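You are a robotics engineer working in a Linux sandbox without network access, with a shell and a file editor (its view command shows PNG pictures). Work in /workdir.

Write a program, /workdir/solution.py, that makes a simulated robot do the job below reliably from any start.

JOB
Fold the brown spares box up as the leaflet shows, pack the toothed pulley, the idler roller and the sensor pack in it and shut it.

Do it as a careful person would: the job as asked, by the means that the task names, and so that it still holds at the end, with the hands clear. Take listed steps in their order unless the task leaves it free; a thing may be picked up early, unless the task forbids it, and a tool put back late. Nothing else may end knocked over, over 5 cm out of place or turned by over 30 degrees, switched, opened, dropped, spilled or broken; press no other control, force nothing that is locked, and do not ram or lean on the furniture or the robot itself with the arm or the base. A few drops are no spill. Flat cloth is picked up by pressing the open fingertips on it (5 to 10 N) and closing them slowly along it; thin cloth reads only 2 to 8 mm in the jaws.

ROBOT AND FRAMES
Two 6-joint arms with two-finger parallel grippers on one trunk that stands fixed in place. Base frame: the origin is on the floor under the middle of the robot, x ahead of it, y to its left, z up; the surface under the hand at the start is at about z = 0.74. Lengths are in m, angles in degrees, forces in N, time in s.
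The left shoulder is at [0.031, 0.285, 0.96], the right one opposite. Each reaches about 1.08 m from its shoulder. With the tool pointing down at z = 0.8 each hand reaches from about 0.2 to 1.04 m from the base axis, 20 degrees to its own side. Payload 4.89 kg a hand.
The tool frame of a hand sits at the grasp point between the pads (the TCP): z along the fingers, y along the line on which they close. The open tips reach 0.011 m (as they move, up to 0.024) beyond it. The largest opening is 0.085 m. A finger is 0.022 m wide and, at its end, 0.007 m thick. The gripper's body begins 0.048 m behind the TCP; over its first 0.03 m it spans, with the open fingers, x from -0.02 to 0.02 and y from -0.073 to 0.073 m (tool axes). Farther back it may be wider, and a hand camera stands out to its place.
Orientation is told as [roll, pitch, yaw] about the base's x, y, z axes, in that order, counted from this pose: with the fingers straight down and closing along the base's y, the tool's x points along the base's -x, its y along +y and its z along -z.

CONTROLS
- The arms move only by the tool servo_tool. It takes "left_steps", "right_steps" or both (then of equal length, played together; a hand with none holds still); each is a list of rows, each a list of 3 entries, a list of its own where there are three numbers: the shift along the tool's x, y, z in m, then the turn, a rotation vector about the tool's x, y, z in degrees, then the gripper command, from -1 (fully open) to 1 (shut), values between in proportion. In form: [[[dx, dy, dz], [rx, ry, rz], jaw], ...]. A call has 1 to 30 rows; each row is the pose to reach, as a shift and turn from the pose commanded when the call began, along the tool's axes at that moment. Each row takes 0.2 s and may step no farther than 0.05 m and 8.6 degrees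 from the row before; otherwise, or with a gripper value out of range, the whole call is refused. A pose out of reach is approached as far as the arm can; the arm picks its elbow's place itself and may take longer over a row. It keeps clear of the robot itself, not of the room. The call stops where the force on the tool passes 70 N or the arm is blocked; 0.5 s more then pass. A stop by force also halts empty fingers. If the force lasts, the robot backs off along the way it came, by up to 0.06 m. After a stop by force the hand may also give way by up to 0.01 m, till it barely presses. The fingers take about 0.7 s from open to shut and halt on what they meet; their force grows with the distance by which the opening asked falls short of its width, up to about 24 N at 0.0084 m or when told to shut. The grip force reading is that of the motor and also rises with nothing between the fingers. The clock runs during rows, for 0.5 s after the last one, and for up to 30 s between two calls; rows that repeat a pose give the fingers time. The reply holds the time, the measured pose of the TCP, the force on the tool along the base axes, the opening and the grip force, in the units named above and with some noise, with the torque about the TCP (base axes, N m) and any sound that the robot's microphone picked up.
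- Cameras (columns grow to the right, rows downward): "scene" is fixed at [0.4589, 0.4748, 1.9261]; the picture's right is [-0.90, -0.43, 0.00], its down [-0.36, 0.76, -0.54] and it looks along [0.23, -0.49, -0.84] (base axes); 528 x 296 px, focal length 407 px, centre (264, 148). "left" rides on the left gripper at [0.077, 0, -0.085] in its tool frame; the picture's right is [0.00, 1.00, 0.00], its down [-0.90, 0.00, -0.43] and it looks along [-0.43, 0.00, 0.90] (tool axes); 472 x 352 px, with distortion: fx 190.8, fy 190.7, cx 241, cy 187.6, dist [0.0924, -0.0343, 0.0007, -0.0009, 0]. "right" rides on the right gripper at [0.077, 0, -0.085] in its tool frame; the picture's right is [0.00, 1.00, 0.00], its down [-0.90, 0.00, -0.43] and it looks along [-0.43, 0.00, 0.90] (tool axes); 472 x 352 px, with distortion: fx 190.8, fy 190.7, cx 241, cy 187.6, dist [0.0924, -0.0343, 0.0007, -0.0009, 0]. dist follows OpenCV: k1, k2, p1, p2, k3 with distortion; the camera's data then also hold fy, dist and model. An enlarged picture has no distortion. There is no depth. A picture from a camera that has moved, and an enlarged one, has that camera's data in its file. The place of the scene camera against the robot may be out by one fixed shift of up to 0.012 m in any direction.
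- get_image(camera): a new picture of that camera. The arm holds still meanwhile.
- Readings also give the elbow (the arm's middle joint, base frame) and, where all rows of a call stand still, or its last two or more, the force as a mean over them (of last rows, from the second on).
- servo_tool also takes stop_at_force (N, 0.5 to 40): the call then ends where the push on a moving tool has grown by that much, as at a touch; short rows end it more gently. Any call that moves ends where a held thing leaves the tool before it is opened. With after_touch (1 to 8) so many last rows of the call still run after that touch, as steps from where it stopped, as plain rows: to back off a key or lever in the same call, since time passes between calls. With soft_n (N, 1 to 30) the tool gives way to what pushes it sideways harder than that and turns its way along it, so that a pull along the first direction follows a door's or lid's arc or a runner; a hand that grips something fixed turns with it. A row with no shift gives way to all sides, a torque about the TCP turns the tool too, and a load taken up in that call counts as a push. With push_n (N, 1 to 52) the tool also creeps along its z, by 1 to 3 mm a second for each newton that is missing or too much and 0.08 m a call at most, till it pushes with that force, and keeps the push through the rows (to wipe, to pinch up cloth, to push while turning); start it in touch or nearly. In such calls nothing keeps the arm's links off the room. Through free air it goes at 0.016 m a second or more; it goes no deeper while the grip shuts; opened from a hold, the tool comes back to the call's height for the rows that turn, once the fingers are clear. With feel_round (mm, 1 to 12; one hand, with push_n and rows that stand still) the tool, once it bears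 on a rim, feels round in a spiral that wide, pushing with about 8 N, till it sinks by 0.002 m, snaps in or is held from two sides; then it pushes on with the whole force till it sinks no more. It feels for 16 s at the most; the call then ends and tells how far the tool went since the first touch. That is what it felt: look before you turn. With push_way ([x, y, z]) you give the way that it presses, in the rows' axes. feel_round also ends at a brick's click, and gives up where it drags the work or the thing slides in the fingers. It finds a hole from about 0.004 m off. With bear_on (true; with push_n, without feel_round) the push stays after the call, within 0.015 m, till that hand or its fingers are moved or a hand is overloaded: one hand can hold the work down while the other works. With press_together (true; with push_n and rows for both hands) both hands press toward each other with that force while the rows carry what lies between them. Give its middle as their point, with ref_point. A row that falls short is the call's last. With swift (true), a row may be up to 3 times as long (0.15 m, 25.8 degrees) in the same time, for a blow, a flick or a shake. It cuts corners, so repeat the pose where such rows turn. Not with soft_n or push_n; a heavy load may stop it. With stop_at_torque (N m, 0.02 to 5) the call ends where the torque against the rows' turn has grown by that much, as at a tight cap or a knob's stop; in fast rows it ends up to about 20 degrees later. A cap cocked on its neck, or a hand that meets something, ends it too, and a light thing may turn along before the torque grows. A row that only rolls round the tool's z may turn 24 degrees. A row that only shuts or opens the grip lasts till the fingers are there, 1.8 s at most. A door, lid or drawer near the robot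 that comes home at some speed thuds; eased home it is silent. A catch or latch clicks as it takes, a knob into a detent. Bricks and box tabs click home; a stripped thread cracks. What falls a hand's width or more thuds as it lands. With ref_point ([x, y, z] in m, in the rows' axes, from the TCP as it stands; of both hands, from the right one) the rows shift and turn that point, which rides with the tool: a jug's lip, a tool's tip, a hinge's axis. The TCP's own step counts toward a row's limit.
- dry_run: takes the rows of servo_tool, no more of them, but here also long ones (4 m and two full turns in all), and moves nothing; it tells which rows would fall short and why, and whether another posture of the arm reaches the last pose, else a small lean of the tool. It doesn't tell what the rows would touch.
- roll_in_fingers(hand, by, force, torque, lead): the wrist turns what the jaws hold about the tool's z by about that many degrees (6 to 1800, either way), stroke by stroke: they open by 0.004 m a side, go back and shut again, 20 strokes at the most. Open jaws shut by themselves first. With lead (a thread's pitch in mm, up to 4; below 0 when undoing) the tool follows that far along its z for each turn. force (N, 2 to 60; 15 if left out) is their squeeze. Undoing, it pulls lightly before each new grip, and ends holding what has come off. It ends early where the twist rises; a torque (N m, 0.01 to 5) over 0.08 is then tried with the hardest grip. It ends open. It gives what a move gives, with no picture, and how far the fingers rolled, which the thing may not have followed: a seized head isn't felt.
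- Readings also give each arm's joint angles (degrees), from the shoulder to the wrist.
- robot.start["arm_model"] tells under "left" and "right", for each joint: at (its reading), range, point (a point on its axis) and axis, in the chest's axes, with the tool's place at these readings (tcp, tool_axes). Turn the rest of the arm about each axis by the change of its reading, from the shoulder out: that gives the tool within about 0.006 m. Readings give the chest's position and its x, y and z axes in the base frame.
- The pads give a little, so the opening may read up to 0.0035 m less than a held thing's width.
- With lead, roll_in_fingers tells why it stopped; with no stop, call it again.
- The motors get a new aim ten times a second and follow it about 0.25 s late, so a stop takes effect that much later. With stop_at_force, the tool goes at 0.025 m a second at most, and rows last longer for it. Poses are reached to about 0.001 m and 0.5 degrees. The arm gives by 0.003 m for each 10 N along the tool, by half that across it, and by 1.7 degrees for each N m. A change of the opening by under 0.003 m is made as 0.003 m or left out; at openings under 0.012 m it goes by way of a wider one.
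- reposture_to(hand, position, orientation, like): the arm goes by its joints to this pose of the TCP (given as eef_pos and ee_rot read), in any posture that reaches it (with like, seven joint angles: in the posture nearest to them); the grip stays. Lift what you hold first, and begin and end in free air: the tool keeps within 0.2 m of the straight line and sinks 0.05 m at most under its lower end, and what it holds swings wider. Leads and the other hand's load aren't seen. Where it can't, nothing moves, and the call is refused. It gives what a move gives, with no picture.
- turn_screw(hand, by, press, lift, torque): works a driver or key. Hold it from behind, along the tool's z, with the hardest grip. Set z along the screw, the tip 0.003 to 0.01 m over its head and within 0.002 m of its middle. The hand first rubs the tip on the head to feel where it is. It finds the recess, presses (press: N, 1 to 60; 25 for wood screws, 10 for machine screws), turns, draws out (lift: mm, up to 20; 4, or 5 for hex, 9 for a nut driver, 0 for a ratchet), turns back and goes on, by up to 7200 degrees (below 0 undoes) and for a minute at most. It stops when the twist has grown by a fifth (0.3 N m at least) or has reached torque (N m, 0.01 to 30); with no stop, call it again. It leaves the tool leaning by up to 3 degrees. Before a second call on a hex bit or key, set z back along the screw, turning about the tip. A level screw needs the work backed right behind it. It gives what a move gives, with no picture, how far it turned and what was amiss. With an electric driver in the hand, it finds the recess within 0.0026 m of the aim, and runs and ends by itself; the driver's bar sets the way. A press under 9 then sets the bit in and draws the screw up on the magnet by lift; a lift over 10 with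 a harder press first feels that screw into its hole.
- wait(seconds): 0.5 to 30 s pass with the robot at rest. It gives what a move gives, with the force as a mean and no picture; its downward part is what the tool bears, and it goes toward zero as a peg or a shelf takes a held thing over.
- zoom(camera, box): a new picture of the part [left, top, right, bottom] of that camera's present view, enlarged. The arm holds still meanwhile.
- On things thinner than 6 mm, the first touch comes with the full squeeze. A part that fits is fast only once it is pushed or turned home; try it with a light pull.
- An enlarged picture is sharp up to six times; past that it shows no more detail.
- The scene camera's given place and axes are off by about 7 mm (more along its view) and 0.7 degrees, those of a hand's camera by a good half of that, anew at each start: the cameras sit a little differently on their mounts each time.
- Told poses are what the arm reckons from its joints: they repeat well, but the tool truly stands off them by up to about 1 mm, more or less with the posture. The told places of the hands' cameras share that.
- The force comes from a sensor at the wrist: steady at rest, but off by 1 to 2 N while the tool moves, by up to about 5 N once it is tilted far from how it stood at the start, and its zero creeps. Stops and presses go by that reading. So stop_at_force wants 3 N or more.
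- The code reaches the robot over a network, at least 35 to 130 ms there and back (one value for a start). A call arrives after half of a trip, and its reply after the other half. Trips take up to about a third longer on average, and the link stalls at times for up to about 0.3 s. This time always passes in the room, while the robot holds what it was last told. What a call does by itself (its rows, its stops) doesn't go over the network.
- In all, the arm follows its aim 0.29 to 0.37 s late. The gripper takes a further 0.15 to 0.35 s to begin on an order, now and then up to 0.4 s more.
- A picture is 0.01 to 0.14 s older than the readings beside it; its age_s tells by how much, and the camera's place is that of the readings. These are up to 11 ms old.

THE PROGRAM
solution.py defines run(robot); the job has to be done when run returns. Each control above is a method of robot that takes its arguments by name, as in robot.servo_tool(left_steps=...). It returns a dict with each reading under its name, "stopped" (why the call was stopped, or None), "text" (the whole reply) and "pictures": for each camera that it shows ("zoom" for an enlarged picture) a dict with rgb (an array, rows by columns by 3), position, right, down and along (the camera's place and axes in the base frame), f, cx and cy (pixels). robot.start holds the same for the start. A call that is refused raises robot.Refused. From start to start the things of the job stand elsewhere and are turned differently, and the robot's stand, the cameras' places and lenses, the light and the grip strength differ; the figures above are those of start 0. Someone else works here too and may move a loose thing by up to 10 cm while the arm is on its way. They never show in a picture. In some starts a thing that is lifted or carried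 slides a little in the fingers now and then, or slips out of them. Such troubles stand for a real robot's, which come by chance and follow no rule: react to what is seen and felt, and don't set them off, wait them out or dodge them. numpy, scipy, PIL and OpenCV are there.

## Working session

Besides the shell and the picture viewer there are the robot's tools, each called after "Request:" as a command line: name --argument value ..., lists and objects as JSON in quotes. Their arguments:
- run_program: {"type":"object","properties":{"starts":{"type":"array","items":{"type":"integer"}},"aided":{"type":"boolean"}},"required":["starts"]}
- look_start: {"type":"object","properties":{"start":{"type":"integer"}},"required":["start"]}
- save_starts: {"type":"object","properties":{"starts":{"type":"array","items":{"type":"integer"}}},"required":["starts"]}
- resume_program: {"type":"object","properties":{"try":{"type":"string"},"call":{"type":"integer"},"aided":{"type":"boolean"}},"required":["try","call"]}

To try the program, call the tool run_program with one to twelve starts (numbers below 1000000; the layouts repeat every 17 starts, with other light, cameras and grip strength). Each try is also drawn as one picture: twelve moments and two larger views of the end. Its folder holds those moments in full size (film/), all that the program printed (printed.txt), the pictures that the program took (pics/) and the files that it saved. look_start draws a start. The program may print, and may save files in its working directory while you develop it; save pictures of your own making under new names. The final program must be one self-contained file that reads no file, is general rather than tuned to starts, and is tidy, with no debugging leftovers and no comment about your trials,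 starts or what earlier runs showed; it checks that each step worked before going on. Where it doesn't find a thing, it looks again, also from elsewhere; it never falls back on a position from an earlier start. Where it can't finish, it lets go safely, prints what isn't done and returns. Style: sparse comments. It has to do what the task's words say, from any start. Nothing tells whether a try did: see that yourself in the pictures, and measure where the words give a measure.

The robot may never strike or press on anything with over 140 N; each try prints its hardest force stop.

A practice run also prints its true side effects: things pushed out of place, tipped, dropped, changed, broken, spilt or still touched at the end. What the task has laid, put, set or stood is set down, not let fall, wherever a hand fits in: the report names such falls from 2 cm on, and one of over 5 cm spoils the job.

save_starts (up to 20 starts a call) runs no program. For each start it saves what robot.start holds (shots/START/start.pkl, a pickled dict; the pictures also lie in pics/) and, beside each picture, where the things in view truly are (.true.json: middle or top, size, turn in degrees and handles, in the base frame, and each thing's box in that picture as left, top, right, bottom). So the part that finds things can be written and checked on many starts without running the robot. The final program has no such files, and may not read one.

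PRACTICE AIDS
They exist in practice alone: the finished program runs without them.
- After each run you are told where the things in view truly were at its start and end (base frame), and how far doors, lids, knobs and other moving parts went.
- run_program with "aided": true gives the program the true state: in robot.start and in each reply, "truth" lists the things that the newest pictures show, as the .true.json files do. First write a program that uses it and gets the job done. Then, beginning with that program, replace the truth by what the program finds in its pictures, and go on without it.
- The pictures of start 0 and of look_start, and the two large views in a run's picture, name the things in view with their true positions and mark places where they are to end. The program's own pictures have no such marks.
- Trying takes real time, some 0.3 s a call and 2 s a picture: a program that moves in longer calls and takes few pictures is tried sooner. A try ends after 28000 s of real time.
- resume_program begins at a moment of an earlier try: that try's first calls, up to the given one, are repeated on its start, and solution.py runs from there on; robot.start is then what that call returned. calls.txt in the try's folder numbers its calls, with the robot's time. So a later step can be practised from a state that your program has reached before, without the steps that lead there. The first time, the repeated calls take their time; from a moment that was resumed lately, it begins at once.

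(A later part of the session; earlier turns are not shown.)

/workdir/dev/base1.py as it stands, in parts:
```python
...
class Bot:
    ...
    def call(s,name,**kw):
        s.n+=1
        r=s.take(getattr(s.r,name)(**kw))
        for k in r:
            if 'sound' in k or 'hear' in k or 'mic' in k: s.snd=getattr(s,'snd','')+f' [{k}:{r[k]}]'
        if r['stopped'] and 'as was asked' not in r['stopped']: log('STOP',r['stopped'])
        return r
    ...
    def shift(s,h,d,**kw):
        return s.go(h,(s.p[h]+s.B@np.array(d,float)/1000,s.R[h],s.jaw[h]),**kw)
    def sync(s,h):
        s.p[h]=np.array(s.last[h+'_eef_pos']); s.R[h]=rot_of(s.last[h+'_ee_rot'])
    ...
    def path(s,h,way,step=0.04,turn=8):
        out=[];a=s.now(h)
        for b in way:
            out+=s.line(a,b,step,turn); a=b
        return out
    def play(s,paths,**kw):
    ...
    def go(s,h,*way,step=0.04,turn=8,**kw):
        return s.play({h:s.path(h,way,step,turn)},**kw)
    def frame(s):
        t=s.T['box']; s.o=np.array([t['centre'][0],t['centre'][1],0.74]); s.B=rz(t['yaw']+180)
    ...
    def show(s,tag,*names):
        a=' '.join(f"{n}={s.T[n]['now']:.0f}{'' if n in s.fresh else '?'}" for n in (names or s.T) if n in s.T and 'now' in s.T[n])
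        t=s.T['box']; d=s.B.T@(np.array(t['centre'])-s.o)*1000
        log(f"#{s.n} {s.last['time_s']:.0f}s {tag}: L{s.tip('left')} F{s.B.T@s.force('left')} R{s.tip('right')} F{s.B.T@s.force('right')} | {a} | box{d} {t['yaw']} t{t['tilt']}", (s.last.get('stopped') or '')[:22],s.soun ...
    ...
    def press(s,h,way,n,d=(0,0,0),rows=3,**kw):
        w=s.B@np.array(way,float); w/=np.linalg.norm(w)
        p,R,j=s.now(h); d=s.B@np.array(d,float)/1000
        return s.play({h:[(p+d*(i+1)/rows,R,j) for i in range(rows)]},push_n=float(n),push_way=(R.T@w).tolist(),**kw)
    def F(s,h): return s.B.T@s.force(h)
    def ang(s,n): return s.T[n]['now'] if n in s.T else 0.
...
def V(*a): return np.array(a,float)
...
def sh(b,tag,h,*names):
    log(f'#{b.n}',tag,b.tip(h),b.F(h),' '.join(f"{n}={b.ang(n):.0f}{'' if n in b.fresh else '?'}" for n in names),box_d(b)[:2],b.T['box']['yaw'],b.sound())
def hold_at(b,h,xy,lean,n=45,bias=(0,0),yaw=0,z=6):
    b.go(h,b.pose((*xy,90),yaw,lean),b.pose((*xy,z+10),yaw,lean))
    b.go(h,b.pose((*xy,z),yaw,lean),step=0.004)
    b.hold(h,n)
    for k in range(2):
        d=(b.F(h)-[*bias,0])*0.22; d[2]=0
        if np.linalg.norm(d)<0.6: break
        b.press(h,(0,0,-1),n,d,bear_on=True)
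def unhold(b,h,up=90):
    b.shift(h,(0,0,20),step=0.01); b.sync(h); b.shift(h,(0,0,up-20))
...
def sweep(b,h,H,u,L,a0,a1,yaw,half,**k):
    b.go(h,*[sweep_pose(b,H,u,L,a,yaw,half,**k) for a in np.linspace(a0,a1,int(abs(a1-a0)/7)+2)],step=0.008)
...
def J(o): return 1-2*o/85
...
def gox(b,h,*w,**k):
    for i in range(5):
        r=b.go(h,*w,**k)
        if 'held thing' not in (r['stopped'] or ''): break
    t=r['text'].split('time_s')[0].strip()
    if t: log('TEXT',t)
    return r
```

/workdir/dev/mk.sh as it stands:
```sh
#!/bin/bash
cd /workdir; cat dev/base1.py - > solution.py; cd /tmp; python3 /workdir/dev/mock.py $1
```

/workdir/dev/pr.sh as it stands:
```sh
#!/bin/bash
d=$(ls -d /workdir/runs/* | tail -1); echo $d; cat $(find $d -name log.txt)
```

```bash
cd /workdir; dev/pr.sh
```

```text
/workdir/runs/036_start3
SHORT left [ -0.7   0.6 -10.3] 
#4 348s pressed: L[ 0.6 29.8 10.5] F[-4.1  0.1 19.9] R[  -0.3 -230.     2.5] F[-0.3  0.8  6.8] | LID=0 | box[-1.   0.2  2. ] -168.0 t0  
SHORT left [-4.4  2.  -8.1] 
#5 351s dragged: L[ 4.4 28.6  8.3] F[  8.1 -10.5  36. ] R[   0.9 -229.6    2.7] F[3.1 1.1 6.6] | LID=4 | box[9. 0. 3.] -176.0 t1  
SHORT left [ 5.7 -7.6 18.5] 
#6 354s up: L[-5.6 36.5 81.8] F[-1.2 -0.4 -1.4] R[  -0.2 -230.7   99.6] F[-0.4  0.5 -0.8] | LID=-0 | box[5. 5. 2.] -176.0 t0  
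#13 hold [  34.6 -190.8    4.5] [ 0.3  1.2 44.2]  [0. 0.] -176.0 
#16 table [ -93.4 -258.1    1.6] [0.2 1.5 3. ]  [0. 0.] -176.0 
#17 edge [ -88.4 -258.     1.4] [-5.6 -2.6  2.5]  [0. 0.] -176.0 
#18 push [ -88.2 -258.1    1. ] [-17.4  -2.5   4.7]  [0. 0.] -176.0 
#19 a6 [ -87.3 -258.6    4. ] [-16.3  -2.9  -0.7] RW=4 [0. 0.] -176.0 
#20 a18 [ -84.9 -259.    12.8] [-16.5  -1.9  -0.8] RW=16 [0. 0.] -176.0 
#21 a34 [ -78.6 -259.1   25.8] [-17.2  -0.3   5.4] RW=34 [0. 0.] -175.0 
#22 a50 [ -69.7 -259.2   35.8] [-11.3   0.2   5.3] RW=52 [0. 0.] -175.0 
#24 rel [ -90.1 -259.    31.7] [0.  0.4 0.1] RW=23 [-0.1 -1. ] -175.0 
#29 top [ -66.4 -258.5   11.9] [-1.3  0.3  2.7] RW=164 LID=0 BW=-0 [0. 0.] -175.0 
#30 rel [-110.9 -257.9   32.5] [-0.1  0.1  0. ] RW=97 [0. 0.] -175.0 
SHORT left [ 1.4 -1.  19.3] 
SHORT left [2.5 0.2 8.6] 
#39 hold [ -35.7 -190.1    5. ] [-4.2 -0.1 43.8]  [0. 0.] -176.0 
#42 table [  93.7 -257.2    1.2] [ 1.3 -1.9  2.7]  [0. 0.] -176.0 
#43 edge [  90.5 -257.3    1.6] [11.3 -0.2  0.1]  [0. 0.] -176.0 
#44 push [  89.6 -258.1    2. ] [15.3 -2.  -0.1]  [ 0.9 -1.1] -176.0 
#45 a6 [  89.  -258.5    6.1] [17. -1. -1.] LW=7 [ 0.9 -1.1] -176.0 
#46 a18 [  85.8 -259.1   16.1] [17.2 -1.8  0.4] LW=21 [ 0.9 -1.1] -176.0 
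#47 a34 [  79.1 -259.3   27.9] [14.3 -0.8  4.6] LW=39 [ 0.9 -1.1] -176.0 
#48 a50 [  70.  -259.2   37. ] [ 9.3 -0.8  5.1] LW=55 [ 0.9 -1.1] -176.0 
#50 rel [  89.8 -258.4   30.8] [-0.9  0.6  0.5] LW=25 [ 0.9 -1.1] -176.0 
#55 top [  67.1 -257.7   13.1] [0.8 0.4 3.1] LW=161 LID=0 BW=-0 [0. 0.] -176.0 
#56 rel [ 111.4 -257.8   33.2] [-0.9  0.2 -0.2] LW=95 [0. 0.] -176.0 
SHORT left [ 0.2 -0.2 19. ] 
SHORT left [ 0.6 -1.   8.4] 
#66 hold [   0.6 -175.5    3.4] [-1.6 -4.1 44.8]  [0. 0.] -176.0 
#69 table [   0.6 -310.     1.5] [-0.4 -1.   2. ]  [0. 0.] -176.0 
#70 edge [   0.4 -304.8    1.5] [-0.3 -7.3 -0.3]  [0. 0.] -176.0 
#71 push [   0.6 -304.3    1.3] [ -1.6 -16.1   0. ]  [0. 0.] -176.0 
#72 a6 [   0.5 -303.3    6.5] [  2.  -17.8   0.1] FL=8 [0.1 1. ] -176.0 
#73 a18 [   0.6 -301.    15.7] [ -2.1 -15.2   1. ] FL=20 [0.1 1. ] -176.0 
#74 a34 [   0.9 -294.    27.9] [ -1.9 -13.6   5.5] FL=38 [0.1 1. ] -176.0 
#75 a50 [   0.7 -284.    37. ] [-0.3 -7.5  5. ] FL=56 [0.1 1. ] -176.0 
#77 rel [   0.2 -305.1   31.2] [0.1 1.6 0. ] FL=26 [0.1 1. ] -176.0 
#81 top [  -0.5 -301.2   33.7] [-0.3 -2.1 -0.5] FL=110 LW=95 RW=97 [0. 0.] -176.0 
#84 rel [  -0.4 -351.9   92. ] [ 0.3  0.4 -0.4] FL=61 LW=95 RW=97 [0. 0.] -176.0 
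SHORT left [ 0.7 -1.6 19.2] 
SHORT left [ 1.7 -1.   8.4] 
#92 517s end: L[ 1.  23.7  4.4] F[ 0.1 -2.4 19.6] R[   1.8 -354.7   91.2] F[-0.1  0.2 -0.3] | WT=95 FW=90 IW=84 RF=90 LS=90 RS=90 LB=86 RB=84 BW=-0 LID=0 LW=95? FL=61 RW=97? LF=90? | box[0. 0. 2.] -176.0 t0  
```

```bash
cd /workdir; tail -1 runs/036_start3/calls.txt
dev/mk.sh <<'E'
def run(robot):
    b=Bot(robot); b.jaw['left']=1; b.call('get_image',camera='right'); b.frame(); P=b.pose; g='right'; h='left'
    N=('BW','LID','FL','LW','RW','LB','RB')
    unhold(b,h,110); b.frame(); hold_at(b,h,(0,20),(0,15),n=20,yaw=-90)
    def G(th,o,d=20):
        ln=min(-29+th,25); t,l=np.radians([th,ln]); r=216.2-1.5*min(1,th/10)
        return P((0,-86.5-r*np.cos(t)+d*np.sin(l),1.4+r*np.sin(t)+d*np.cos(l)),0,(0,ln),J(o))
    b.go(g,G(0,30,90),G(0,30),step=0.015); b.call('get_image',camera='right'); b.go(g,G(0,0)); sh(b,f"grip {b.last['right_opening']}",g,*N)
    for a,c in ((0,12),(12,30),(30,55),(55,82),(82,52)):
        gox(b,g,*[G(t,0) for t in np.linspace(a,c,8)[1:]],step=0.015); sh(b,f'swing{c}',g,*N)
        if c==82: b.call('get_image',camera='left'); b.call('wait',seconds=3)
    b.go(g,G(52,30)); gox(b,g,G(52,30,90),step=0.02); sh(b,'rel',g,*N)
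    b.call('get_image',camera='right'); b.call('get_image',camera='scene'); b.call('wait',seconds=0.5); b.show('raised')
    unhold(b,h,120)
    W=lambda o,d=0:P((-50-d*0.42,83.1,20+d*0.9),0,(-25,0),J(o))
    b.frame(); b.go(h,W(30,90)); b.go(h,W(30),step=0.015); b.go(h,W(0)); sh(b,f"wall {b.last['left_opening']}",h,*N)
    b.call('get_image',camera='left'); b.call('wait',seconds=0.5); b.show('end')
E
```

```text
261 517.1 s wait
mock ok 19 calls 37 s
```

Request:
resume_program --try "036_start3" --call 261 --aided true

```text
start 3: the program ran to its end; ended at 567 s after 30 calls; force stops 0; side effects: spares box front is still touched; spares box inner is still touched; picture: runs/037_start3/film.png
truly, at the start (base frame, m): brown spares box middle [0.65, -0.151, 0.741], turned -169.0 degrees; toothed pulley middle [0.625, 0.118, 0.75], turned -167.0 degrees; brown spares box inside top [0.65, -0.153, 0.743], turned -169.0 degrees; idler roller middle [0.855, 0.053, 0.75], turned 4.0 degrees; sensor pack middle [0.659, 0.209, 0.75], turned -80.0 degrees; brown spares box back wall middle [0.671, -0.262, 0.741], turned to -0.0 degrees (shut 90.0, open 0.0); brown spares box right back ear middle [0.555, -0.284, 0.741], turned to 0.0 degrees (shut 90.0, open 0.0); brown spares box left back ear middle [0.787, -0.24, 0.741], turned to 0.0 degrees (shut 90.0, open 0.0); brown spares box right side middle [0.534, -0.173, 0.741], turned to 0.0 degrees (shut 90.0, open 0.0); brown spares box left side middle [0.766, -0.129, 0.741], turned to 0.0 degrees (shut 90.0, open 0.0); brown spares box lid middle [0.691, -0.368, 0.741], turned to 0.0 degrees (shut 90.0, open 0.0); brown spares box right lid wing middle [0.586, -0.392, 0.741], turned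 to 0.0 degrees (shut 90.0, open 0.0); brown spares box front wall middle [0.629, -0.04, 0.741], turned to -0.0 degrees (shut 90.0, open 0.0); brown spares box left lid wing middle [0.797, -0.352, 0.741], turned to 0.0 degrees (shut 90.0, open 0.0); leaflet middle [0.955, -0.231, 0.873], turned -95.0 degrees; brown spares box wall top middle [0.623, -0.01, 0.741], turned to -0.0 degrees (shut 90.0, open 0.0)
truly, at the end (base frame, m): brown spares box middle [0.578, -0.107, 0.742], turned -176.0 degrees; toothed pulley middle [0.625, 0.118, 0.75], turned -167.0 degrees; brown spares box inside top [0.579, -0.109, 0.743], turned -176.0 degrees; idler roller middle [0.855, 0.053, 0.75], turned 4.0 degrees; sensor pack middle [0.659, 0.209, 0.75], turned -80.0 degrees; brown spares box right front ear middle [0.511, -0.028, 0.768], turned to 89.6 degrees (shut 90.0, open 0.0); brown spares box wall top middle [0.573, -0.024, 0.794], turned to 94.5 degrees (shut 90.0, open 0.0); brown spares box front wall middle [0.573, -0.02, 0.768], turned to 89.6 degrees (shut 90.0, open 0.0); brown spares box inner wall middle [0.573, -0.027, 0.768], turned to 86.0 degrees (shut 90.0, open 0.0); brown spares box right side middle [0.487, -0.113, 0.768], turned to 89.7 degrees (shut 90.0, open 0.0); brown spares box right back ear middle [0.522, -0.197, 0.768], turned to 84.3 degrees (shut 90.0, open 0.0); brown spares box left side middle [0.67, -0.101, 0.768], turned to 89.8 degrees (shut 90.0, open 0.0); brown spares box lid flap middle [0.597, -0.387, 0.861], turned to 59.5 degrees (shut 90.0, open 0.0); brown spares box back wall middle [0.586, -0.217, 0.753], turned to 26.2 degrees (shut 90.0, open 0.0); brown spares box left back ear middle [0.646, -0.187, 0.768], turned to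 86.7 degrees (shut 90.0, open 0.0); brown spares box left lid wing middle [0.677, -0.301, 0.822], turned to 94.8 degrees (shut 90.0, open 0.0)
truly, parts that move: brown spares box back wall turns from 90 (shut) to 0 (open) degrees: -0 at the start, -4.7 to 72.8 on the way, 26.2 at the end; brown spares box right back ear turns from 90 (shut) to 0 (open) degrees: 0 at the start, 0 to 88.5 on the way, 84.3 at the end; brown spares box left back ear turns from 90 (shut) to 0 (open) degrees: 0 at the start, 0 to 88.6 on the way, 86.7 at the end; brown spares box right side turns from 90 (shut) to 0 (open) degrees: 0 at the start, 0 to 89.9 on the way, 89.7 at the end; brown spares box left side turns from 90 (shut) to 0 (open) degrees: 0 at the start, 0 to 89.9 on the way, 89.8 at the end; brown spares box lid turns from 90 (shut) to 0 (open) degrees: 0 at the start, -0.1 to 15 on the way, 1.1 at the end; brown spares box right lid wing turns from 90 (shut) to 0 (open) degrees: 0 at the start, 0 to 164.4 on the way, 97.1 at the end; brown spares box front wall turns from 90 (shut) to 0 (open) degrees: -0 at the start, -0 to 90.2 on the way, 89.6 at the end
```

```bash
cd /workdir; dev/pr.sh
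```

```text
/workdir/runs/037_start3
SHORT left [ 1.7 -1.5 10.4] 
#11 grip 0.0028 [  -0.1 -312.5   18.9] [-2.   0.5  0. ] BW=0? LID=0 FL=61 LW=95 RW=97? LB=86 RB=84 [0. 0.] -176.0 
#12 swing12 [   0.3 -303.3   65.4] [-1.3 -3.2 -1. ] BW=0? LID=7 FL=59 LW=95 RW=97? LB=86 RB=84 [0. 0.] -176.0 
#13 swing30 [   0.3 -271.7  129.2] [ 0.3 -1.9 -0.3] BW=0? LID=15 FL=57 LW=95 RW=97? LB=86 RB=84 [0. 0.] -176.0 
#14 swing55 [   0.  -201.4  195.1] [ 0.5 -1.2 -0.2] BW=44 LID=14 FL=56 LW=95? RW=97? LB=87 RB=86 [0. 0.] -176.0 
#15 swing82 [   0.3 -107.9  231.6] [ 1.7 -0.8  0.3] BW=72 LID=13 FL=30 LW=95? RW=97? LB=88 RB=88 [0. 0.] -176.0 
#18 swing52 [  -0.1 -211.   189.7] [-0.7 -1.8  4.3] BW=47 LID=8 FL=59 LW=95? RW=97? LB=87 RB=87 [0. 0.] -176.0 
#20 rel [   0.4 -182.7  252.9] [-0.1 -0.1  0.2] BW=26 LID=4? FL=60 LW=95 RW=97? LB=87 RB=84 [0. 0.] -176.0 
#23 556s raised: L[ 0.5 19.9  5.9] F[-0.7  0.2 19. ] R[   0.1 -182.7  253. ] F[-0.1  0.   0.1] | IW=85 FW=90 WT=95 RF=90? LS=90 RS=90 FL=60 LB=87 RB=84 BW=26 LID=1 LW=95 RW=97 LF=90? | box[0. 0. 1.] -176.0 t0  
SHORT left [ 1.7 -0.9 11.1] 
#28 wall 0.0095 [-50.   83.6  20.4] [-0.6  1.5 -0.3] BW=26 LID=1 FL=60 LW=95 RW=97 LB=87 RB=84 [0. 0.] -176.0 
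#30 567s end: L[-50.   83.6  20.4] F[-0.6  1.6 -0.4] R[   1.5 -182.9  252.8] F[-0.1  0.   0.1] | IW=86 FW=90 WT=94 RF=90 LS=90 RS=90 FL=60 LB=87 RB=84 BW=26 LID=1? LW=95 RW=97? LF=90? | box[0. 0. 2.] -176.0 t0  
```

```bash
cd /workdir; tail -1 runs/037_start3/calls.txt
dev/mk.sh <<'E'
def run(robot):
    b=Bot(robot); b.jaw['left']=1; b.call('get_image',camera='right'); b.frame(); P=b.pose; g='right'; h='left'
    N=('BW','LID','FL','LW','RW','LB','RB')
    def lidp(bw,lam,ln,a=128):
        t,l=np.radians([bw,lam]); n=V(-np.sin(l),np.cos(l))
        c=V(-86.5,1.4)+53.1*V(-np.cos(t),np.sin(t))+a*V(np.cos(l),np.sin(l))+n*(1.4+11*abs(np.sin(l+np.radians(ln))))
        return P((30,*c),90,(0,ln))
    b.go(g,P((30,-350,200),90,(0,-50)),P((30,-350,40),90,(0,-50)),P((30,-285,40),90,(0,-50)),step=0.03); b.call('get_image',camera='left'); sh(b,'under',g,*N)
    b.go(g,*[lidp(t,180-t,-50,143) for t in (15,25,35,45)],step=0.015); sh(b,'up45',g,*N)
    b.go(g,*[lidp(t,180-t,-50+(t-45)*0.4,143-(t-45)*0.25) for t in (55,65,75,85,90)],step=0.015); sh(b,'up90',g,*N)
    for seg in ((80,70,60),(52,44)):
        b.go(g,*[lidp(90,l,-30,133) for l in seg],step=0.01); sh(b,f'lam{seg[-1]}',g,*N); b.call('get_image',camera='scene')
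    W=lambda o,d=0:P((-50-d*0.42,83.1+d*0.3,20+d*0.9),0,(-25,0),J(o))
    b.go(h,W(25)); gox(b,h,W(25,10),P((-75,86,70),0,(-25,0),J(25)),step=0.015); sh(b,'let go',g,*N)
    T=lambda y,z:P((-30,y,z),-90,(0,30),1,(-11,0))
    b.go(h,P((-75,150,90),0,(-25,0),1),T(135,100)); b.call('get_image',camera='left')
    b.go(g,*[lidp(90,l,-30,133) for l in (36,30,24)],step=0.01); sh(b,'lam24',g,*N)
    def fl(lam,phi,d):
        l,e=np.radians([lam,lam-phi]); return V(-86.5,54.5)+163.1*V(np.cos(l),np.sin(l))+d*V(np.cos(e),np.sin(e))+1.4*V(-np.sin(e),np.cos(e))
    b.go(h,T(*(fl(24,50,25)+(12,0))),*[T(*fl(24,p,25)) for p in (60,75,90,106)],step=0.005); sh(b,'flap',h,*N); sh(b,'flap',g,*N)
    b.play({g:b.path(g,[lidp(90,l,-30,133) for l in np.linspace(24,12.5,8)[1:]]),h:b.path(h,[T(*fl(l,106,np.interp(l,[12.5,24],[20,25]))) for l in np.linspace(24,12.5,8)[1:]])}); sh(b,'in',h,*N); sh(b,'in',g,*N)
    b.call('get_image',camera='scene')
    b.shift(h,(0,30,10),step=0.005); sh(b,'left off',g,*N); b.shift(h,(0,60,60))
    for l in (8,4,0):
        b.go(g,lidp(90,l,-30,135),step=0.003); sh(b,f'lam{l}',g,*N)
    b.press(g,(0,0,-1),8,rows=8); sh(b,'press',g,*N); b.call('wait',seconds=4)
    b.shift(g,(0,0,30),step=0.005); b.sync(g); b.call('get_image',camera='right'); sh(b,'off',g,*N); b.go(g,P((0,-60,200),0,(0,0),-1))
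    b.call('get_image',camera='right'); b.call('get_image',camera='left'); b.call('wait',seconds=10); b.show('end')
E
```

```text
291 566.7 s wait
mock ok 19 calls 44 s
```

Request:
resume_program --try "037_start3" --call 291 --aided true

```text
start 3: the program ran to its end; ended at 632 s after 30 calls; force stops 0; side effects: spares box flap is still touched; picture: runs/038_start3/film.png
truly, at the start (base frame, m): brown spares box middle [0.65, -0.151, 0.741], turned -169.0 degrees; toothed pulley middle [0.625, 0.118, 0.75], turned -167.0 degrees; brown spares box inside top [0.65, -0.153, 0.743], turned -169.0 degrees; idler roller middle [0.855, 0.053, 0.75], turned 4.0 degrees; sensor pack middle [0.659, 0.209, 0.75], turned -80.0 degrees; brown spares box back wall middle [0.671, -0.262, 0.741], turned to -0.0 degrees (shut 90.0, open 0.0); brown spares box right back ear middle [0.555, -0.284, 0.741], turned to 0.0 degrees (shut 90.0, open 0.0); brown spares box left back ear middle [0.787, -0.24, 0.741], turned to 0.0 degrees (shut 90.0, open 0.0); brown spares box right side middle [0.534, -0.173, 0.741], turned to 0.0 degrees (shut 90.0, open 0.0); brown spares box left side middle [0.766, -0.129, 0.741], turned to 0.0 degrees (shut 90.0, open 0.0); brown spares box lid middle [0.691, -0.368, 0.741], turned to 0.0 degrees (shut 90.0, open 0.0); brown spares box right lid wing middle [0.586, -0.392, 0.741], turned to 0.0 degrees (shut 90.0, open 0.0); brown spares box front wall middle [0.629, -0.04, 0.741], turned to -0.0 degrees (shut 90.0, open 0.0); brown spares box left lid wing middle [0.797, -0.352, 0.741], turned to 0.0 degrees (shut 90.0, open 0.0); leaflet middle [0.955, -0.231, 0.873], turned -95.0 degrees; brown spares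 box wall top middle [0.623, -0.01, 0.741], turned to -0.0 degrees (shut 90.0, open 0.0)
truly, at the end (base frame, m): brown spares box middle [0.479, 0.042, 0.741], turned -145.0 degrees; toothed pulley middle [0.625, 0.118, 0.75], turned -167.0 degrees; brown spares box inside top [0.48, 0.041, 0.743], turned -145.0 degrees; idler roller middle [0.855, 0.053, 0.75], turned 4.0 degrees; sensor pack middle [0.659, 0.209, 0.75], turned -80.0 degrees; brown spares box lid flap middle [0.582, -0.103, 0.947], turned to 58.6 degrees (shut 90.0, open 0.0); brown spares box lid middle [0.57, -0.086, 0.854], turned to 19.1 degrees (shut 90.0, open 0.0); brown spares box left side middle [0.554, 0.095, 0.768], turned to 89.7 degrees (shut 90.0, open 0.0); brown spares box right lid wing middle [0.489, -0.122, 0.866], turned to 90.2 degrees (shut 90.0, open 0.0); brown spares box left lid wing middle [0.629, -0.022, 0.866], turned to 94.7 degrees (shut 90.0, open 0.0); brown spares box left back ear middle [0.579, 0.009, 0.768], turned to 86.8 degrees (shut 90.0, open 0.0); brown spares box wall top middle [0.43, 0.11, 0.794], turned to 93.1 degrees (shut 90.0, open 0.0); brown spares box inner wall middle [0.433, 0.107, 0.768], turned to 86.1 degrees (shut 90.0, open 0.0); brown spares box front wall middle [0.429, 0.113, 0.768], turned to 89.5 degrees (shut 90.0, open 0.0); brown spares box back wall middle [0.54, -0.043, 0.761], turned to 46.4 degrees (shut 90.0, open 0.0); brown spares box right back ear middle [0.477, -0.063, 0.768], turned to 86.6 degrees (shut 90.0, open 0.0)
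truly, parts that move: brown spares box back wall turns from 90 (shut) to 0 (open) degrees: -0 at the start, -0.4 to 90.5 on the way, 46.4 at the end; brown spares box right back ear turns from 90 (shut) to 0 (open) degrees: 0 at the start, 0 to 90 on the way, 86.6 at the end; brown spares box left back ear turns from 90 (shut) to 0 (open) degrees: 0 at the start, 0 to 89.5 on the way, 86.8 at the end; brown spares box right side turns from 90 (shut) to 0 (open) degrees: 0 at the start, 0 to 89.8 on the way, 89.7 at the end; brown spares box left side turns from 90 (shut) to 0 (open) degrees: 0 at the start, 0 to 89.8 on the way, 89.7 at the end; brown spares box lid turns from 90 (shut) to 0 (open) degrees: 0 at the start, 0 to 41.6 on the way, 19.1 at the end; brown spares box right lid wing turns from 90 (shut) to 0 (open) degrees: 0 at the start, 0 to 97.2 on the way, 90.2 at the end; brown spares box front wall turns from 90 (shut) to 0 (open) degrees: -0 at the start, -0 to 90 on the way, 89.5 at the end
```

```bash
cd /workdir; dev/pr.sh
```

```text
/workdir/runs/038_start3
#3 under [  29.8 -284.3   39.6] [-0.4 -0.9 -0.2] BW=26? LID=1 FL=60 LW=95 RW=97 LB=87? RB=84 [-0.1 -1. ] -176.0 
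#4 up45 [  29.8 -233.4  130.8] [-0.7  0.1 -0.6] BW=26? LID=3 FL=60 LW=95 RW=97 LB=87? RB=86 [-0.1 -1. ] -176.0 
#5 up90 [ 29.6 -96.7 186.6] [ 0.3 -0.2 -0.5] BW=26? LID=10 FL=60 LW=95 RW=97 LB=87? RB=89 [-0.1 -1. ] -176.0 
#6 lam60 [ 29.  -25.4 174.4] [ 0.2 -2.   0.5] BW=26? LID=29 FL=60 LW=95 RW=97 LB=87? RB=90 [0. 0.] -176.0 
#8 lam44 [ 30.3   3.4 156.8] [ -0.1 -10.2  13.6] BW=26? LID=42 FL=59 LW=95 RW=97 LB=87? RB=90 [1.1 0.9] -175.0 
#11 let go [ 28.8   6.9 150.6] [ 0.1 -0.1  0.3] BW=89 LID=32 FL=59 LW=95 RW=90 LB=90 RB=90? [-11.7  32.9] -153.0 
#14 lam24 [ 28.9  34.7 111.5] [-0.1  0.2  0.1] BW=63 LID=23 FL=59 LW=95 RW=90 LB=88 RB=88? [-68.6 123.1] -143.0 
#15 flap [-29.6  75.8  91. ] [-1.8  0.7 -0.9] BW=60 LID=22 FL=59 LW=95 RW=90 LB=88 RB=88 [-72.9 133.4] -144.0 
#15 flap [ 28.9  34.7 111.5] [-0.1  0.1  0. ] BW=60 LID=22 FL=59 LW=95 RW=90 LB=88 RB=88 [-72.9 133.4] -144.0 
#16 in [-30.4  81.3  64.6] [-1.6  0.4 -0.5] BW=59 LID=25 FL=59 LW=95 RW=90 LB=88 RB=88 [-73.8 134.5] -144.0 
#16 in [29.  42.9 89.7] [-0.2 -0.1  2.7] BW=59 LID=25 FL=59 LW=95 RW=90 LB=88 RB=88 [-73.8 134.5] -144.0 
#18 left off [29.  42.9 89.5] [-0.5  0.   2.3] BW=59 LID=25 FL=59 LW=95 RW=90 LB=88 RB=88 [-73.8 134.5] -144.0 
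#20 lam8 [28.8 46.7 79.9] [-0.1 -0.2  0.8] BW=60 LID=26 FL=59 LW=95 RW=90 LB=88 RB=88 [-73.7 135.5] -144.0 
#21 lam4 [28.8 47.8 71.4] [ 0.5  0.1 -0.2] BW=60 LID=24 FL=59 LW=95 RW=90 LB=88 RB=88 [-73.7 135.5] -144.0 
#22 lam0 [29.  48.9 62.5] [0.1 0.4 0.2] BW=61 LID=24 FL=59 LW=95 RW=90 LB=88 RB=88 [-73.7 136.5] -144.0 
#23 press [28.9 48.9 38.9] [-0.2  0.5  0.3] BW=60 LID=22 FL=59 LW=95 RW=90 LB=88 RB=88 [-76.4 139.7] -143.0 
#26 off [28.4 49.6 68.8] [-0.3 -0.1 -1.2] BW=59 LID=22 FL=59 LW=95 RW=90 LB=88 RB=88 [-78.9 146.9] -140.0 
#30 632s end: L[-30.9 171.  134.9] F[-1.3  0.2 -1.4] R[  0.7 -60.9 200.5] F[-0.2  0.9 -0.2] | RF=90? WT=93 FW=90 IW=86 RS=90? RB=87 LS=90 FL=59 BW=46 LB=87 LW=95 RW=90 LID=19 LF=90? | box[-88.4 155.5   1. ] -145.0 t0  
```

```bash
cd /workdir; dev/mk.sh <<'E'
def run(robot):
    b=Bot(robot); b.jaw['left']=1; b.call('get_image',camera='right'); b.frame(); P=b.pose; g='right'; h='left'
    N=('BW','LID','FL','LW','RW','LB','RB')
    W=lambda o,d=0:P((-50-d*0.42,83.1,20+d*0.9),0,(-25,0),J(o))
    b.go(h,W(30)); gox(b,h,W(30,70),step=0.02)
    T=lambda y,z:P((0,y,z),-90,(0,30),J(60),(-11,0))
    b.go(h,P((0,130,110),0,(0,0),J(60)),T(120,60),T(100,42)); b.call('get_image',camera='left'); b.frame(); b.go(h,T(86.5,42),step=0.004); sh(b,'stop',h,*N)
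    def lidp(bw,lam,ln,a=128):
        t,l=np.radians([bw,lam]); n=V(-np.sin(l),np.cos(l))
        c=V(-88,1.4)+53.1*V(-np.cos(t),np.sin(t))+a*V(np.cos(l),np.sin(l))+n*(1.4+11*abs(np.sin(l+np.radians(ln))))
        return P((0,*c),90,(0,ln))
    b.go(g,P((0,-350,200),90,(0,-50)),P((0,-350,40),90,(0,-50)),P((0,-285,40),90,(0,-50)),step=0.03); b.call('get_image',camera='scene'); sh(b,'under',g,*N)
    b.go(g,*[lidp(t,180-t,-50,143) for t in (15,25,35,45)],step=0.015); sh(b,'up45',g,*N)
    b.go(g,*[lidp(t,180-t,-50+(t-45)*0.4,143-(t-45)*0.25) for t in (55,65,75,85,90)],step=0.015); sh(b,'up90',g,*N)
    for seg in ((80,70,60),(52,44),(36,30,25)):
        b.go(g,*[lidp(90,l,-30,133) for l in seg],step=0.01); sh(b,f'lam{seg[-1]}',g,*N); b.call('get_image',camera='scene')
        if b.F(g)[2]>8: return
    def fl(lam,phi,d):
        l,e=np.radians([lam,lam-phi]); return V(-88,54.5)+163.1*V(np.cos(l),np.sin(l))+d*V(np.cos(e),np.sin(e))+1.4*V(-np.sin(e),np.cos(e))
    b.go(h,T(115,50),T(115,100),step=0.02); b.call('get_image',camera='left')
    b.go(h,T(*(fl(25,50,25)+(12,0))),*[T(*fl(25,p,25)) for p in (60,75,90,106)],step=0.005); sh(b,'flap',h,*N); sh(b,'flap',g,*N)
    b.play({g:b.path(g,[lidp(90,l,-30,133) for l in np.linspace(25,12.5,8)[1:]]),h:b.path(h,[T(*fl(l,106,np.interp(l,[12.5,25],[20,25]))) for l in np.linspace(25,12.5,8)[1:]])}); sh(b,'in',h,*N); sh(b,'in',g,*N)
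    b.call('get_image',camera='scene')
    b.shift(h,(0,30,10),step=0.005); sh(b,'left off',g,*N); b.shift(h,(0,60,60))
    for l in (8,4,0):
        b.go(g,lidp(90,l,-30,135),step=0.003); sh(b,f'lam{l}',g,*N)
        if b.F(g)[2]>12: break
    b.press(g,(0,0,-1),8,rows=8); sh(b,'press',g,*N); b.call('wait',seconds=4)
    b.shift(g,(0,0,30),step=0.005); b.sync(g); b.call('get_image',camera='right'); sh(b,'off',g,*N); b.go(g,P((0,-60,200),0,(0,0),-1))
    b.call('get_image',camera='right'); b.call('get_image',camera='left'); b.call('wait',seconds=10); b.show('end')
E
```

```text
mock ok 21 calls 46 s
```

Request:
resume_program --try "037_start3" --call 291 --aided true

```text
start 3: the program ran to its end; ended at 635 s after 34 calls; force stops 0; side effects: spares box flap is still touched; picture: runs/039_start3/film.png
truly, at the start (base frame, m): brown spares box middle [0.65, -0.151, 0.741], turned -169.0 degrees; toothed pulley middle [0.625, 0.118, 0.75], turned -167.0 degrees; brown spares box inside top [0.65, -0.153, 0.743], turned -169.0 degrees; idler roller middle [0.855, 0.053, 0.75], turned 4.0 degrees; sensor pack middle [0.659, 0.209, 0.75], turned -80.0 degrees; brown spares box back wall middle [0.671, -0.262, 0.741], turned to -0.0 degrees (shut 90.0, open 0.0); brown spares box right back ear middle [0.555, -0.284, 0.741], turned to 0.0 degrees (shut 90.0, open 0.0); brown spares box left back ear middle [0.787, -0.24, 0.741], turned to 0.0 degrees (shut 90.0, open 0.0); brown spares box right side middle [0.534, -0.173, 0.741], turned to 0.0 degrees (shut 90.0, open 0.0); brown spares box left side middle [0.766, -0.129, 0.741], turned to 0.0 degrees (shut 90.0, open 0.0); brown spares box lid middle [0.691, -0.368, 0.741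], turned to 0.0 degrees (shut 90.0, open 0.0); brown spares box right lid wing middle [0.586, -0.392, 0.741], turned to 0.0 degrees (shut 90.0, open 0.0); brown spares box front wall middle [0.629, -0.04, 0.741], turned to -0.0 degrees (shut 90.0, open 0.0); brown spares box left lid wing middle [0.797, -0.352, 0.741], turned to 0.0 degrees (shut 90.0, open 0.0); leaflet middle [0.955, -0.231, 0.873], turned -95.0 degrees; brown spares box wall top middle [0.623, -0.01, 0.741], turned to -0.0 degrees (shut 90.0, open 0.0)
truly, at the end (base frame, m): brown spares box middle [0.58, -0.127, 0.741], turned -176.0 degrees; toothed pulley middle [0.625, 0.118, 0.75], turned -167.0 degrees; brown spares box inside top [0.58, -0.128, 0.743], turned -176.0 degrees; idler roller middle [0.855, 0.053, 0.75], turned 4.0 degrees; sensor pack middle [0.659, 0.209, 0.75], turned -80.0 degrees; brown spares box lid flap middle [0.58, -0.126, 0.936], turned to 34.4 degrees (shut 90.0, open 0.0); brown spares box lid middle [0.584, -0.19, 0.859], turned to 56.6 degrees (shut 90.0, open 0.0); brown spares box right lid wing middle [0.499, -0.177, 0.85], turned to 97.1 degrees (shut 90.0, open 0.0); brown spares box left lid wing middle [0.668, -0.165, 0.85], turned to 94.8 degrees (shut 90.0, open 0.0); brown spares box wall top middle [0.574, -0.043, 0.794], turned to 93.1 degrees (shut 90.0, open 0.0); brown spares box front wall middle [0.574, -0.04, 0.768], turned to 89.5 degrees (shut 90.0, open 0.0); brown spares box inner wall middle [0.574, -0.047, 0.768], turned to 86.1 degrees (shut 90.0, open 0.0); brown spares box right front ear middle [0.512, -0.048, 0.768], turned to 89.6 degrees (shut 90.0, open 0.0); brown spares box back wall middle [0.587, -0.224, 0.766], turned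 to 66.2 degrees (shut 90.0, open 0.0); brown spares box right back ear middle [0.524, -0.215, 0.768], turned to 88.1 degrees (shut 90.0, open 0.0); brown spares box left back ear middle [0.648, -0.206, 0.768], turned to 88.1 degrees (shut 90.0, open 0.0)
truly, parts that move: brown spares box back wall turns from 90 (shut) to 0 (open) degrees: -0 at the start, -0 to 90.5 on the way, 66.2 at the end; brown spares box right back ear turns from 90 (shut) to 0 (open) degrees: 0 at the start, 0 to 90 on the way, 88.1 at the end; brown spares box left back ear turns from 90 (shut) to 0 (open) degrees: 0 at the start, 0 to 89.4 on the way, 88.1 at the end; brown spares box right side turns from 90 (shut) to 0 (open) degrees: 0 at the start, 0 to 89.7 on the way, 89.6 at the end; brown spares box left side turns from 90 (shut) to 0 (open) degrees: 0 at the start, 0 to 89.8 on the way, 89.7 at the end; brown spares box lid turns from 90 (shut) to 0 (open) degrees: 0 at the start, 0 to 87.9 on the way, 56.6 at the end; brown spares box right lid wing turns from 90 (shut) to 0 (open) degrees: 0 at the start, 0 to 97.1 on the way, 97.1 at the end; brown spares box front wall turns from 90 (shut) to 0 (open) degrees: -0 at the start, -0 to 89.6 on the way, 89.5 at the end
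```

```bash
cd /workdir; dev/pr.sh
```

```text
/workdir/runs/039_start3
#6 stop [-0.5 95.1 36.8] [-1.5  0.9 -1.3] BW=26? LID=1 FL=60 LW=95 RW=97 LB=87 RB=84 [-0.2 -3. ] -176.0 
#8 under [   0.1 -284.3   39.3] [-0.1 -0.9  0.5] BW=26 LID=1 FL=60 LW=95 RW=97 LB=87 RB=84? [-0.2 -3. ] -176.0 
#9 up45 [   0.2 -234.7  131.8] [-0.9  0.3 -0.9] BW=42 LID=3 FL=60 LW=95 RW=97 LB=87 RB=84? [-0.2 -3. ] -176.0 
#10 up90 [ -0.4 -98.1 186.1] [-0.2 -0.7 -0.1] BW=83 LID=10 FL=60 LW=95 RW=97 LB=87? RB=89 [-0.2 -3. ] -176.0 
#11 lam60 [ -0.9 -26.8 173.9] [ 0.2 -1.   0.1] BW=90 LID=29 FL=60 LW=95 RW=97 LB=87? RB=90 [-0.3 -4. ] -176.0 
#13 lam44 [ -0.8   6.  150.7] [-0.3 -1.3  0.1] BW=90 LID=45 FL=60 LW=95 RW=97 LB=87? RB=90 [-0.3 -5. ] -176.0 
#15 lam25 [ -1.   31.9 113.6] [-0.3 -0.6  1.3] BW=90 LID=64 FL=60 LW=95 RW=97 LB=87? RB=90 [-0.2 -3. ] -176.0 
#19 flap [-0.4 74.  93.8] [-1.4  0.8 -0.7] BW=90 LID=68 FL=65 LW=95 RW=97 LB=87? RB=90 [  0.6 -20.1] -176.0 
#19 flap [ -1.   32.1 113.6] [-0.7 -0.1  0.6] BW=90 LID=68 FL=65 LW=95 RW=97 LB=87? RB=90 [  0.6 -20.1] -176.0 
#20 in [-0.6 80.1 64.8] [-1.6  0.4 -0.8] BW=90 LID=78 FL=60 LW=95 RW=97 LB=87? RB=90 [  0.6 -20.1] -176.0 
#20 in [-0.7 41.6 89. ] [-0.6 -0.4  0.6] BW=90 LID=78 FL=60 LW=95 RW=97 LB=87? RB=90 [  0.6 -20.1] -176.0 
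#22 left off [-0.6 41.7 88.9] [-0.6 -0.5  0.6] BW=90 LID=78 FL=60 LW=95 RW=97 LB=87? RB=90 [  0.6 -20.1] -176.0 
#24 lam8 [-0.7 45.5 79.8] [-0.2 -0.8  0.6] BW=90 LID=82 FL=60 LW=95 RW=97 LB=87? RB=90 [  0.6 -20.1] -176.0 
#25 lam4 [-0.6 47.3 71.4] [0.3 1.3 2.7] BW=90 LID=85 FL=44 LW=95 RW=97 LB=87? RB=90 [  0.7 -19.1] -176.0 
#26 lam0 [-0.3 47.8 65.6] [ 0.4 -1.6  8.9] BW=90 LID=88 FL=18 LW=95 RW=97 LB=87? RB=90 [  0.7 -19.1] -176.0 
#27 press [-0.3 47.8 65.1] [ 0.8 -1.3  7.5] BW=90 LID=88 FL=14 LW=95 RW=97 LB=87? RB=90 [  0.7 -19.1] -176.0 
#30 off [-0.7 47.3 92.7] [-0.5 -0.1 -0.1] BW=87 LID=81 FL=31 LW=95 RW=97 LB=89 RB=89 [  0.7 -19.1] -176.0 
#34 635s end: L[ -0.2 170.2 134.8] F[-1.4  0.1 -1.4] R[ -0.3 -59.9 199.7] F[-0.1  0.7 -0.2] | RF=90 WT=93 FW=90 IW=86 RS=90 RB=88 LS=90? FL=34 BW=66 LB=88 LW=95 RW=97 LID=57 | box[  0.6 -20.1   1. ] -176.0 t0  
```

```bash
cd /workdir
dev/mk.sh <<'E'
def run(robot):
    b=Bot(robot); b.jaw['left']=1; b.call('get_image',camera='right'); b.frame(); P=b.pose; g='right'; h='left'
    N=('BW','LID','FL','LW','RW','LB','RB')
    W=lambda o,d=0:P((-50-d*0.42,83.1,20+d*0.9),0,(-25,0),J(o))
    b.go(h,W(30)); gox(b,h,W(30,70),step=0.02)
    T=lambda y,z:P((0,y,z),-90,(0,30),J(60),(-11,0))
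    b.go(h,P((0,130,110),0,(0,0),J(60)),T(120,60),T(100,42)); b.call('get_image',camera='left'); b.frame(); b.go(h,T(86.5,42),step=0.004); sh(b,'stop',h,*N)
    Y0=-3
    def lidp(bw,lam,ln,a,o):
        t,l=np.radians([bw,lam]); n=V(-np.sin(l),np.cos(l))
        c=V(-86.5+Y0,1.4)+53.1*V(-np.cos(t),np.sin(t))+a*V(np.cos(l),np.sin(l))+n*(1.4+7*max(0,np.sin(l+np.radians(ln))))
        return P((0,*c),0,(0,ln),J(o),(0,o/2))
    def hook(lam):
        l=np.radians(lam); F=V(-86.5,54.5)+81*V(np.cos(l),np.sin(l))+1.4*V(-np.sin(l),np.cos(l)); d=F-V(-87.9,49)
        return lidp(90,lam,-min(40,np.degrees(np.arctan2(d[1],d[0]))),81,85)
    b.go(g,P((0,-350,200),0,(0,-50)),P((0,-350,40),0,(0,-50)),P((0,-285,40),0,(0,-50)),step=0.03); b.call('get_image',camera='scene'); sh(b,'under',g,*N)
    b.go(g,*[lidp(t,180-t,-50,143,0) for t in (15,25,35,45)],step=0.015); sh(b,'up45',g,*N)
    b.go(g,*[lidp(t,180-t,-50+(t-45)*10/45,143-(t-45)*62/45,(t-45)*85/45) for t in (55,65,75,85,90)],step=0.015); sh(b,'up90',g,*N)
    for seg in ((80,70,60),(52,44),(36,30,25)):
        b.go(g,*[hook(l) for l in seg],step=0.008); sh(b,f'lam{seg[-1]}',g,*N); b.call('get_image',camera='scene')
        if b.F(g)[2]>8: return
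    def fl(lam,phi,d):
        l,e=np.radians([lam,lam-phi]); return V(-86.5+Y0,54.5)+163.1*V(np.cos(l),np.sin(l))+d*V(np.cos(e),np.sin(e))+1.4*V(-np.sin(e),np.cos(e))
    b.go(h,T(115,50),T(115,100),step=0.02); b.call('get_image',camera='left')
    b.go(h,T(*(fl(25,50,25)+(12,0))),*[T(*fl(25,p,25)) for p in (60,75,90,106)],step=0.005); sh(b,'flap',h,*N); sh(b,'flap',g,*N)
    if b.ang('FL')<95: return
    b.play({g:b.path(g,[hook(l) for l in np.linspace(25,12.5,8)[1:]]),h:b.path(h,[T(*fl(l,106,np.interp(l,[12.5,25],[20,25]))) for l in np.linspace(25,12.5,8)[1:]])}); sh(b,'in',h,*N); sh(b,'in',g,*N)
    b.call('get_image',camera='scene')
    b.shift(h,(0,30,10),step=0.005); sh(b,'left off',g,*N); b.shift(h,(0,60,60))
    for l in (8,4,0):
        b.go(g,hook(l),step=0.002); sh(b,f'lam{l}',g,*N)
        if b.F(g)[2]>9: break
    b.call('wait',seconds=4)
    b.shift(g,(0,-5,30),step=0.005); b.sync(g); b.call('get_image',camera='right'); sh(b,'off',g,*N); b.go(g,P((0,-60,200),0,(0,0),-1))
    b.call('get_image',camera='right'); b.call('get_image',camera='left'); b.call('wait',seconds=10); b.show('end')
E
```

```text
mock ok 12 calls 28 s
```

Request:
resume_program --try "037_start3" --call 291 --aided true

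```text
start 3: the program ran to its end; ended at 628 s after 33 calls; force stops 0; side effects: none; picture: runs/040_start3/film.png
truly, at the start (base frame, m): brown spares box middle [0.65, -0.151, 0.741], turned -169.0 degrees; toothed pulley middle [0.625, 0.118, 0.75], turned -167.0 degrees; brown spares box inside top [0.65, -0.153, 0.743], turned -169.0 degrees; idler roller middle [0.855, 0.053, 0.75], turned 4.0 degrees; sensor pack middle [0.659, 0.209, 0.75], turned -80.0 degrees; brown spares box back wall middle [0.671, -0.262, 0.741], turned to -0.0 degrees (shut 90.0, open 0.0); brown spares box right back ear middle [0.555, -0.284, 0.741], turned to 0.0 degrees (shut 90.0, open 0.0); brown spares box left back ear middle [0.787, -0.24, 0.741], turned to 0.0 degrees (shut 90.0, open 0.0); brown spares box right side middle [0.534, -0.173, 0.741], turned to 0.0 degrees (shut 90.0, open 0.0); brown spares box left side middle [0.766, -0.129, 0.741], turned to 0.0 degrees (shut 90.0, open 0.0); brown spares box lid middle [0.691, -0.368, 0.741], turned to 0.0 degrees (shut 90.0, open 0.0); brown spares box right lid wing middle [0.586, -0.392, 0.741], turned to 0.0 degrees (shut 90.0, open 0.0); brown spares box front wall middle [0.629, -0.04, 0.741], turned to -0.0 degrees (shut 90.0, open 0.0); brown spares box left lid wing middle [0.797, -0.352, 0.741], turned to 0.0 degrees (shut 90.0, open 0.0); leaflet middle [0.955, -0.231, 0.873], turned -95.0 degrees; brown spares box wall top middle [0.623, -0.01, 0.741], turned to -0.0 degrees (shut 90.0, open 0.0)
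truly, at the end (base frame, m): toothed pulley middle [0.625, 0.118, 0.75], turned -167.0 degrees; idler roller middle [0.855, 0.053, 0.75], turned 4.0 degrees; sensor pack middle [0.659, 0.209, 0.75], turned -80.0 degrees; brown spares box wall top middle [0.572, -0.024, 0.794], turned to 93.1 degrees (shut 90.0, open 0.0); brown spares box front wall middle [0.571, -0.02, 0.768], turned to 89.5 degrees (shut 90.0, open 0.0); brown spares box lid flap middle [0.572, -0.032, 0.777], turned to 88.5 degrees (shut 90.0, open 0.0); brown spares box inner wall middle [0.572, -0.028, 0.768], turned to 86.1 degrees (shut 90.0, open 0.0); brown spares box lid middle [0.578, -0.114, 0.797], turned to 91.0 degrees (shut 90.0, open 0.0); brown spares box right front ear middle [0.509, -0.028, 0.768], turned to 89.6 degrees (shut 90.0, open 0.0); brown spares box back wall middle [0.584, -0.195, 0.768], turned to 87.5 degrees (shut 90.0, open 0.0); brown spares box right lid wing middle [0.493, -0.116, 0.776], turned to 96.5 degrees (shut 90.0, open 0.0); brown spares box left side middle [0.669, -0.101, 0.768], turned to 89.7 degrees (shut 90.0, open 0.0); brown spares box right side middle [0.486, -0.113, 0.768], turned to 89.6 degrees (shut 90.0, open 0.0); leaflet middle [0.955, -0.231, 0.873], turned -95.0 degrees
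truly, parts that move: brown spares box back wall turns from 90 (shut) to 0 (open) degrees: -0 at the start, -0 to 90.5 on the way, 87.5 at the end; brown spares box right back ear turns from 90 (shut) to 0 (open) degrees: 0 at the start, 0 to 90 on the way, 89.5 at the end; brown spares box left back ear turns from 90 (shut) to 0 (open) degrees: 0 at the start, 0 to 90 on the way, 89.5 at the end; brown spares box right side turns from 90 (shut) to 0 (open) degrees: 0 at the start, 0 to 89.7 on the way, 89.6 at the end; brown spares box left side turns from 90 (shut) to 0 (open) degrees: 0 at the start, 0 to 89.8 on the way, 89.7 at the end; brown spares box lid turns from 90 (shut) to 0 (open) degrees: 0 at the start, 0 to 91 on the way, 91 at the end; brown spares box right lid wing turns from 90 (shut) to 0 (open) degrees: 0 at the start, 0 to 97.1 on the way, 96.5 at the end; brown spares box front wall turns from 90 (shut) to 0 (open) degrees: -0 at the start, -0 to 89.6 on the way, 89.5 at the end
```

```bash
cd /workdir; dev/pr.sh
```

```text
/workdir/runs/040_start3
#6 stop [-0.5 95.1 36.8] [-1.5  0.9 -1.3] BW=26? LID=1 FL=60 LW=95 RW=97 LB=87 RB=84 [-0.2 -3. ] -176.0 
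#8 under [  -0.3 -284.3   39.9] [-0.3  0.  -0.3] BW=26 LID=1 FL=60 LW=95 RW=97 LB=87 RB=84? [-0.2 -3. ] -176.0 
#9 up45 [   0.3 -233.6  133.7] [-0.8 -1.  -0.9] BW=43 LID=3 FL=60 LW=95 RW=97 LB=87? RB=86 [-0.2 -3. ] -176.0 
#10 up90 [  -0.5 -127.9  109.3] [ 0.  -1.1 -0.3] BW=84 LID=10 FL=59 LW=95 RW=97 LB=89 RB=89 [-0.2 -3. ] -176.0 
#11 lam60 [ -1.  -84.4 100.6] [ 0.2 -1.8  0.8] BW=90 LID=28 FL=59 LW=95 RW=97 LB=90 RB=90 [-1.2 -2.9] -176.0 
#13 lam44 [ -0.9 -64.7  85.9] [ 0.3 -1.8  0.4] BW=90 LID=44 FL=59 LW=95 RW=97 LB=90 RB=90 [-0.2 -3. ] -176.0 
#15 lam25 [ -0.3 -53.   71.1] [-1.6 -0.4  1.3] BW=90 LID=63 FL=59 LW=95 RW=97 LB=90 RB=90 [-0.2 -3. ] -176.0 
#19 flap [-0.  73.  94.1] [-1.3  4.1  0.5] BW=90 LID=65 FL=104 LW=95 RW=97 LB=90 RB=90 [-0.3 -4. ] -176.0 
#19 flap [ -0.4 -53.8  70.4] [-0.6 -2.2 -0.2] BW=90 LID=65 FL=104 LW=95 RW=97 LB=90 RB=90 [-0.3 -4. ] -176.0 
#20 in [-0.3 79.3 64.5] [-1.2  2.8 -1.7] BW=90 LID=75 FL=102 LW=95 RW=97 LB=90 RB=90 [-0.3 -5. ] -176.0 
#20 in [ -1.2 -51.2  63.4] [ 0.8 -2.7  3.1] BW=90 LID=75 FL=102 LW=95 RW=97 LB=90 RB=90 [-0.3 -5. ] -176.0 
#22 left off [ -1.2 -50.9  62.5] [ 0.2 -1.   2.3] BW=89 LID=77 FL=96 LW=95 RW=97 LB=90 RB=90 [-0.2 -3. ] -176.0 
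#24 lam8 [ -0.5 -50.2  59.8] [-0.3  0.5  3. ] BW=87 LID=83 FL=92 LW=95 RW=97 LB=89 RB=89 [0. 0.] -176.0 
#25 lam4 [ -1.  -50.   56.8] [-0.5  1.1  2.6] BW=87 LID=87 FL=91 LW=94 RW=97 LB=89 RB=89 [0. 0.] -176.0 
#26 lam0 [ -0.7 -50.   53.7] [-0.3  0.4  1.8] BW=88 LID=91 FL=89 LW=94 RW=96 LB=90 RB=90 [-1.   0.1] -176.0 
#29 off [ -0.8 -55.4  83.5] [ 0.2 -0.4 -0.2] BW=88 LID=91 FL=88 LW=94? RW=96 LB=90 RB=90 [-1.   0.1] -176.0 
#33 628s end: L[ -0.6 168.4 134.5] F[-1.4  0.3 -1.3] R[  0.5 -59.7 199.6] F[-0.3  0.7  0. ] | RF=90? WT=93 FW=90 IW=86 RS=90 RB=90? LS=90 FL=88 BW=88 LB=90? LW=94? RW=96 LID=91 | box[-1.   0.1  1. ] -176.0 t0  
```

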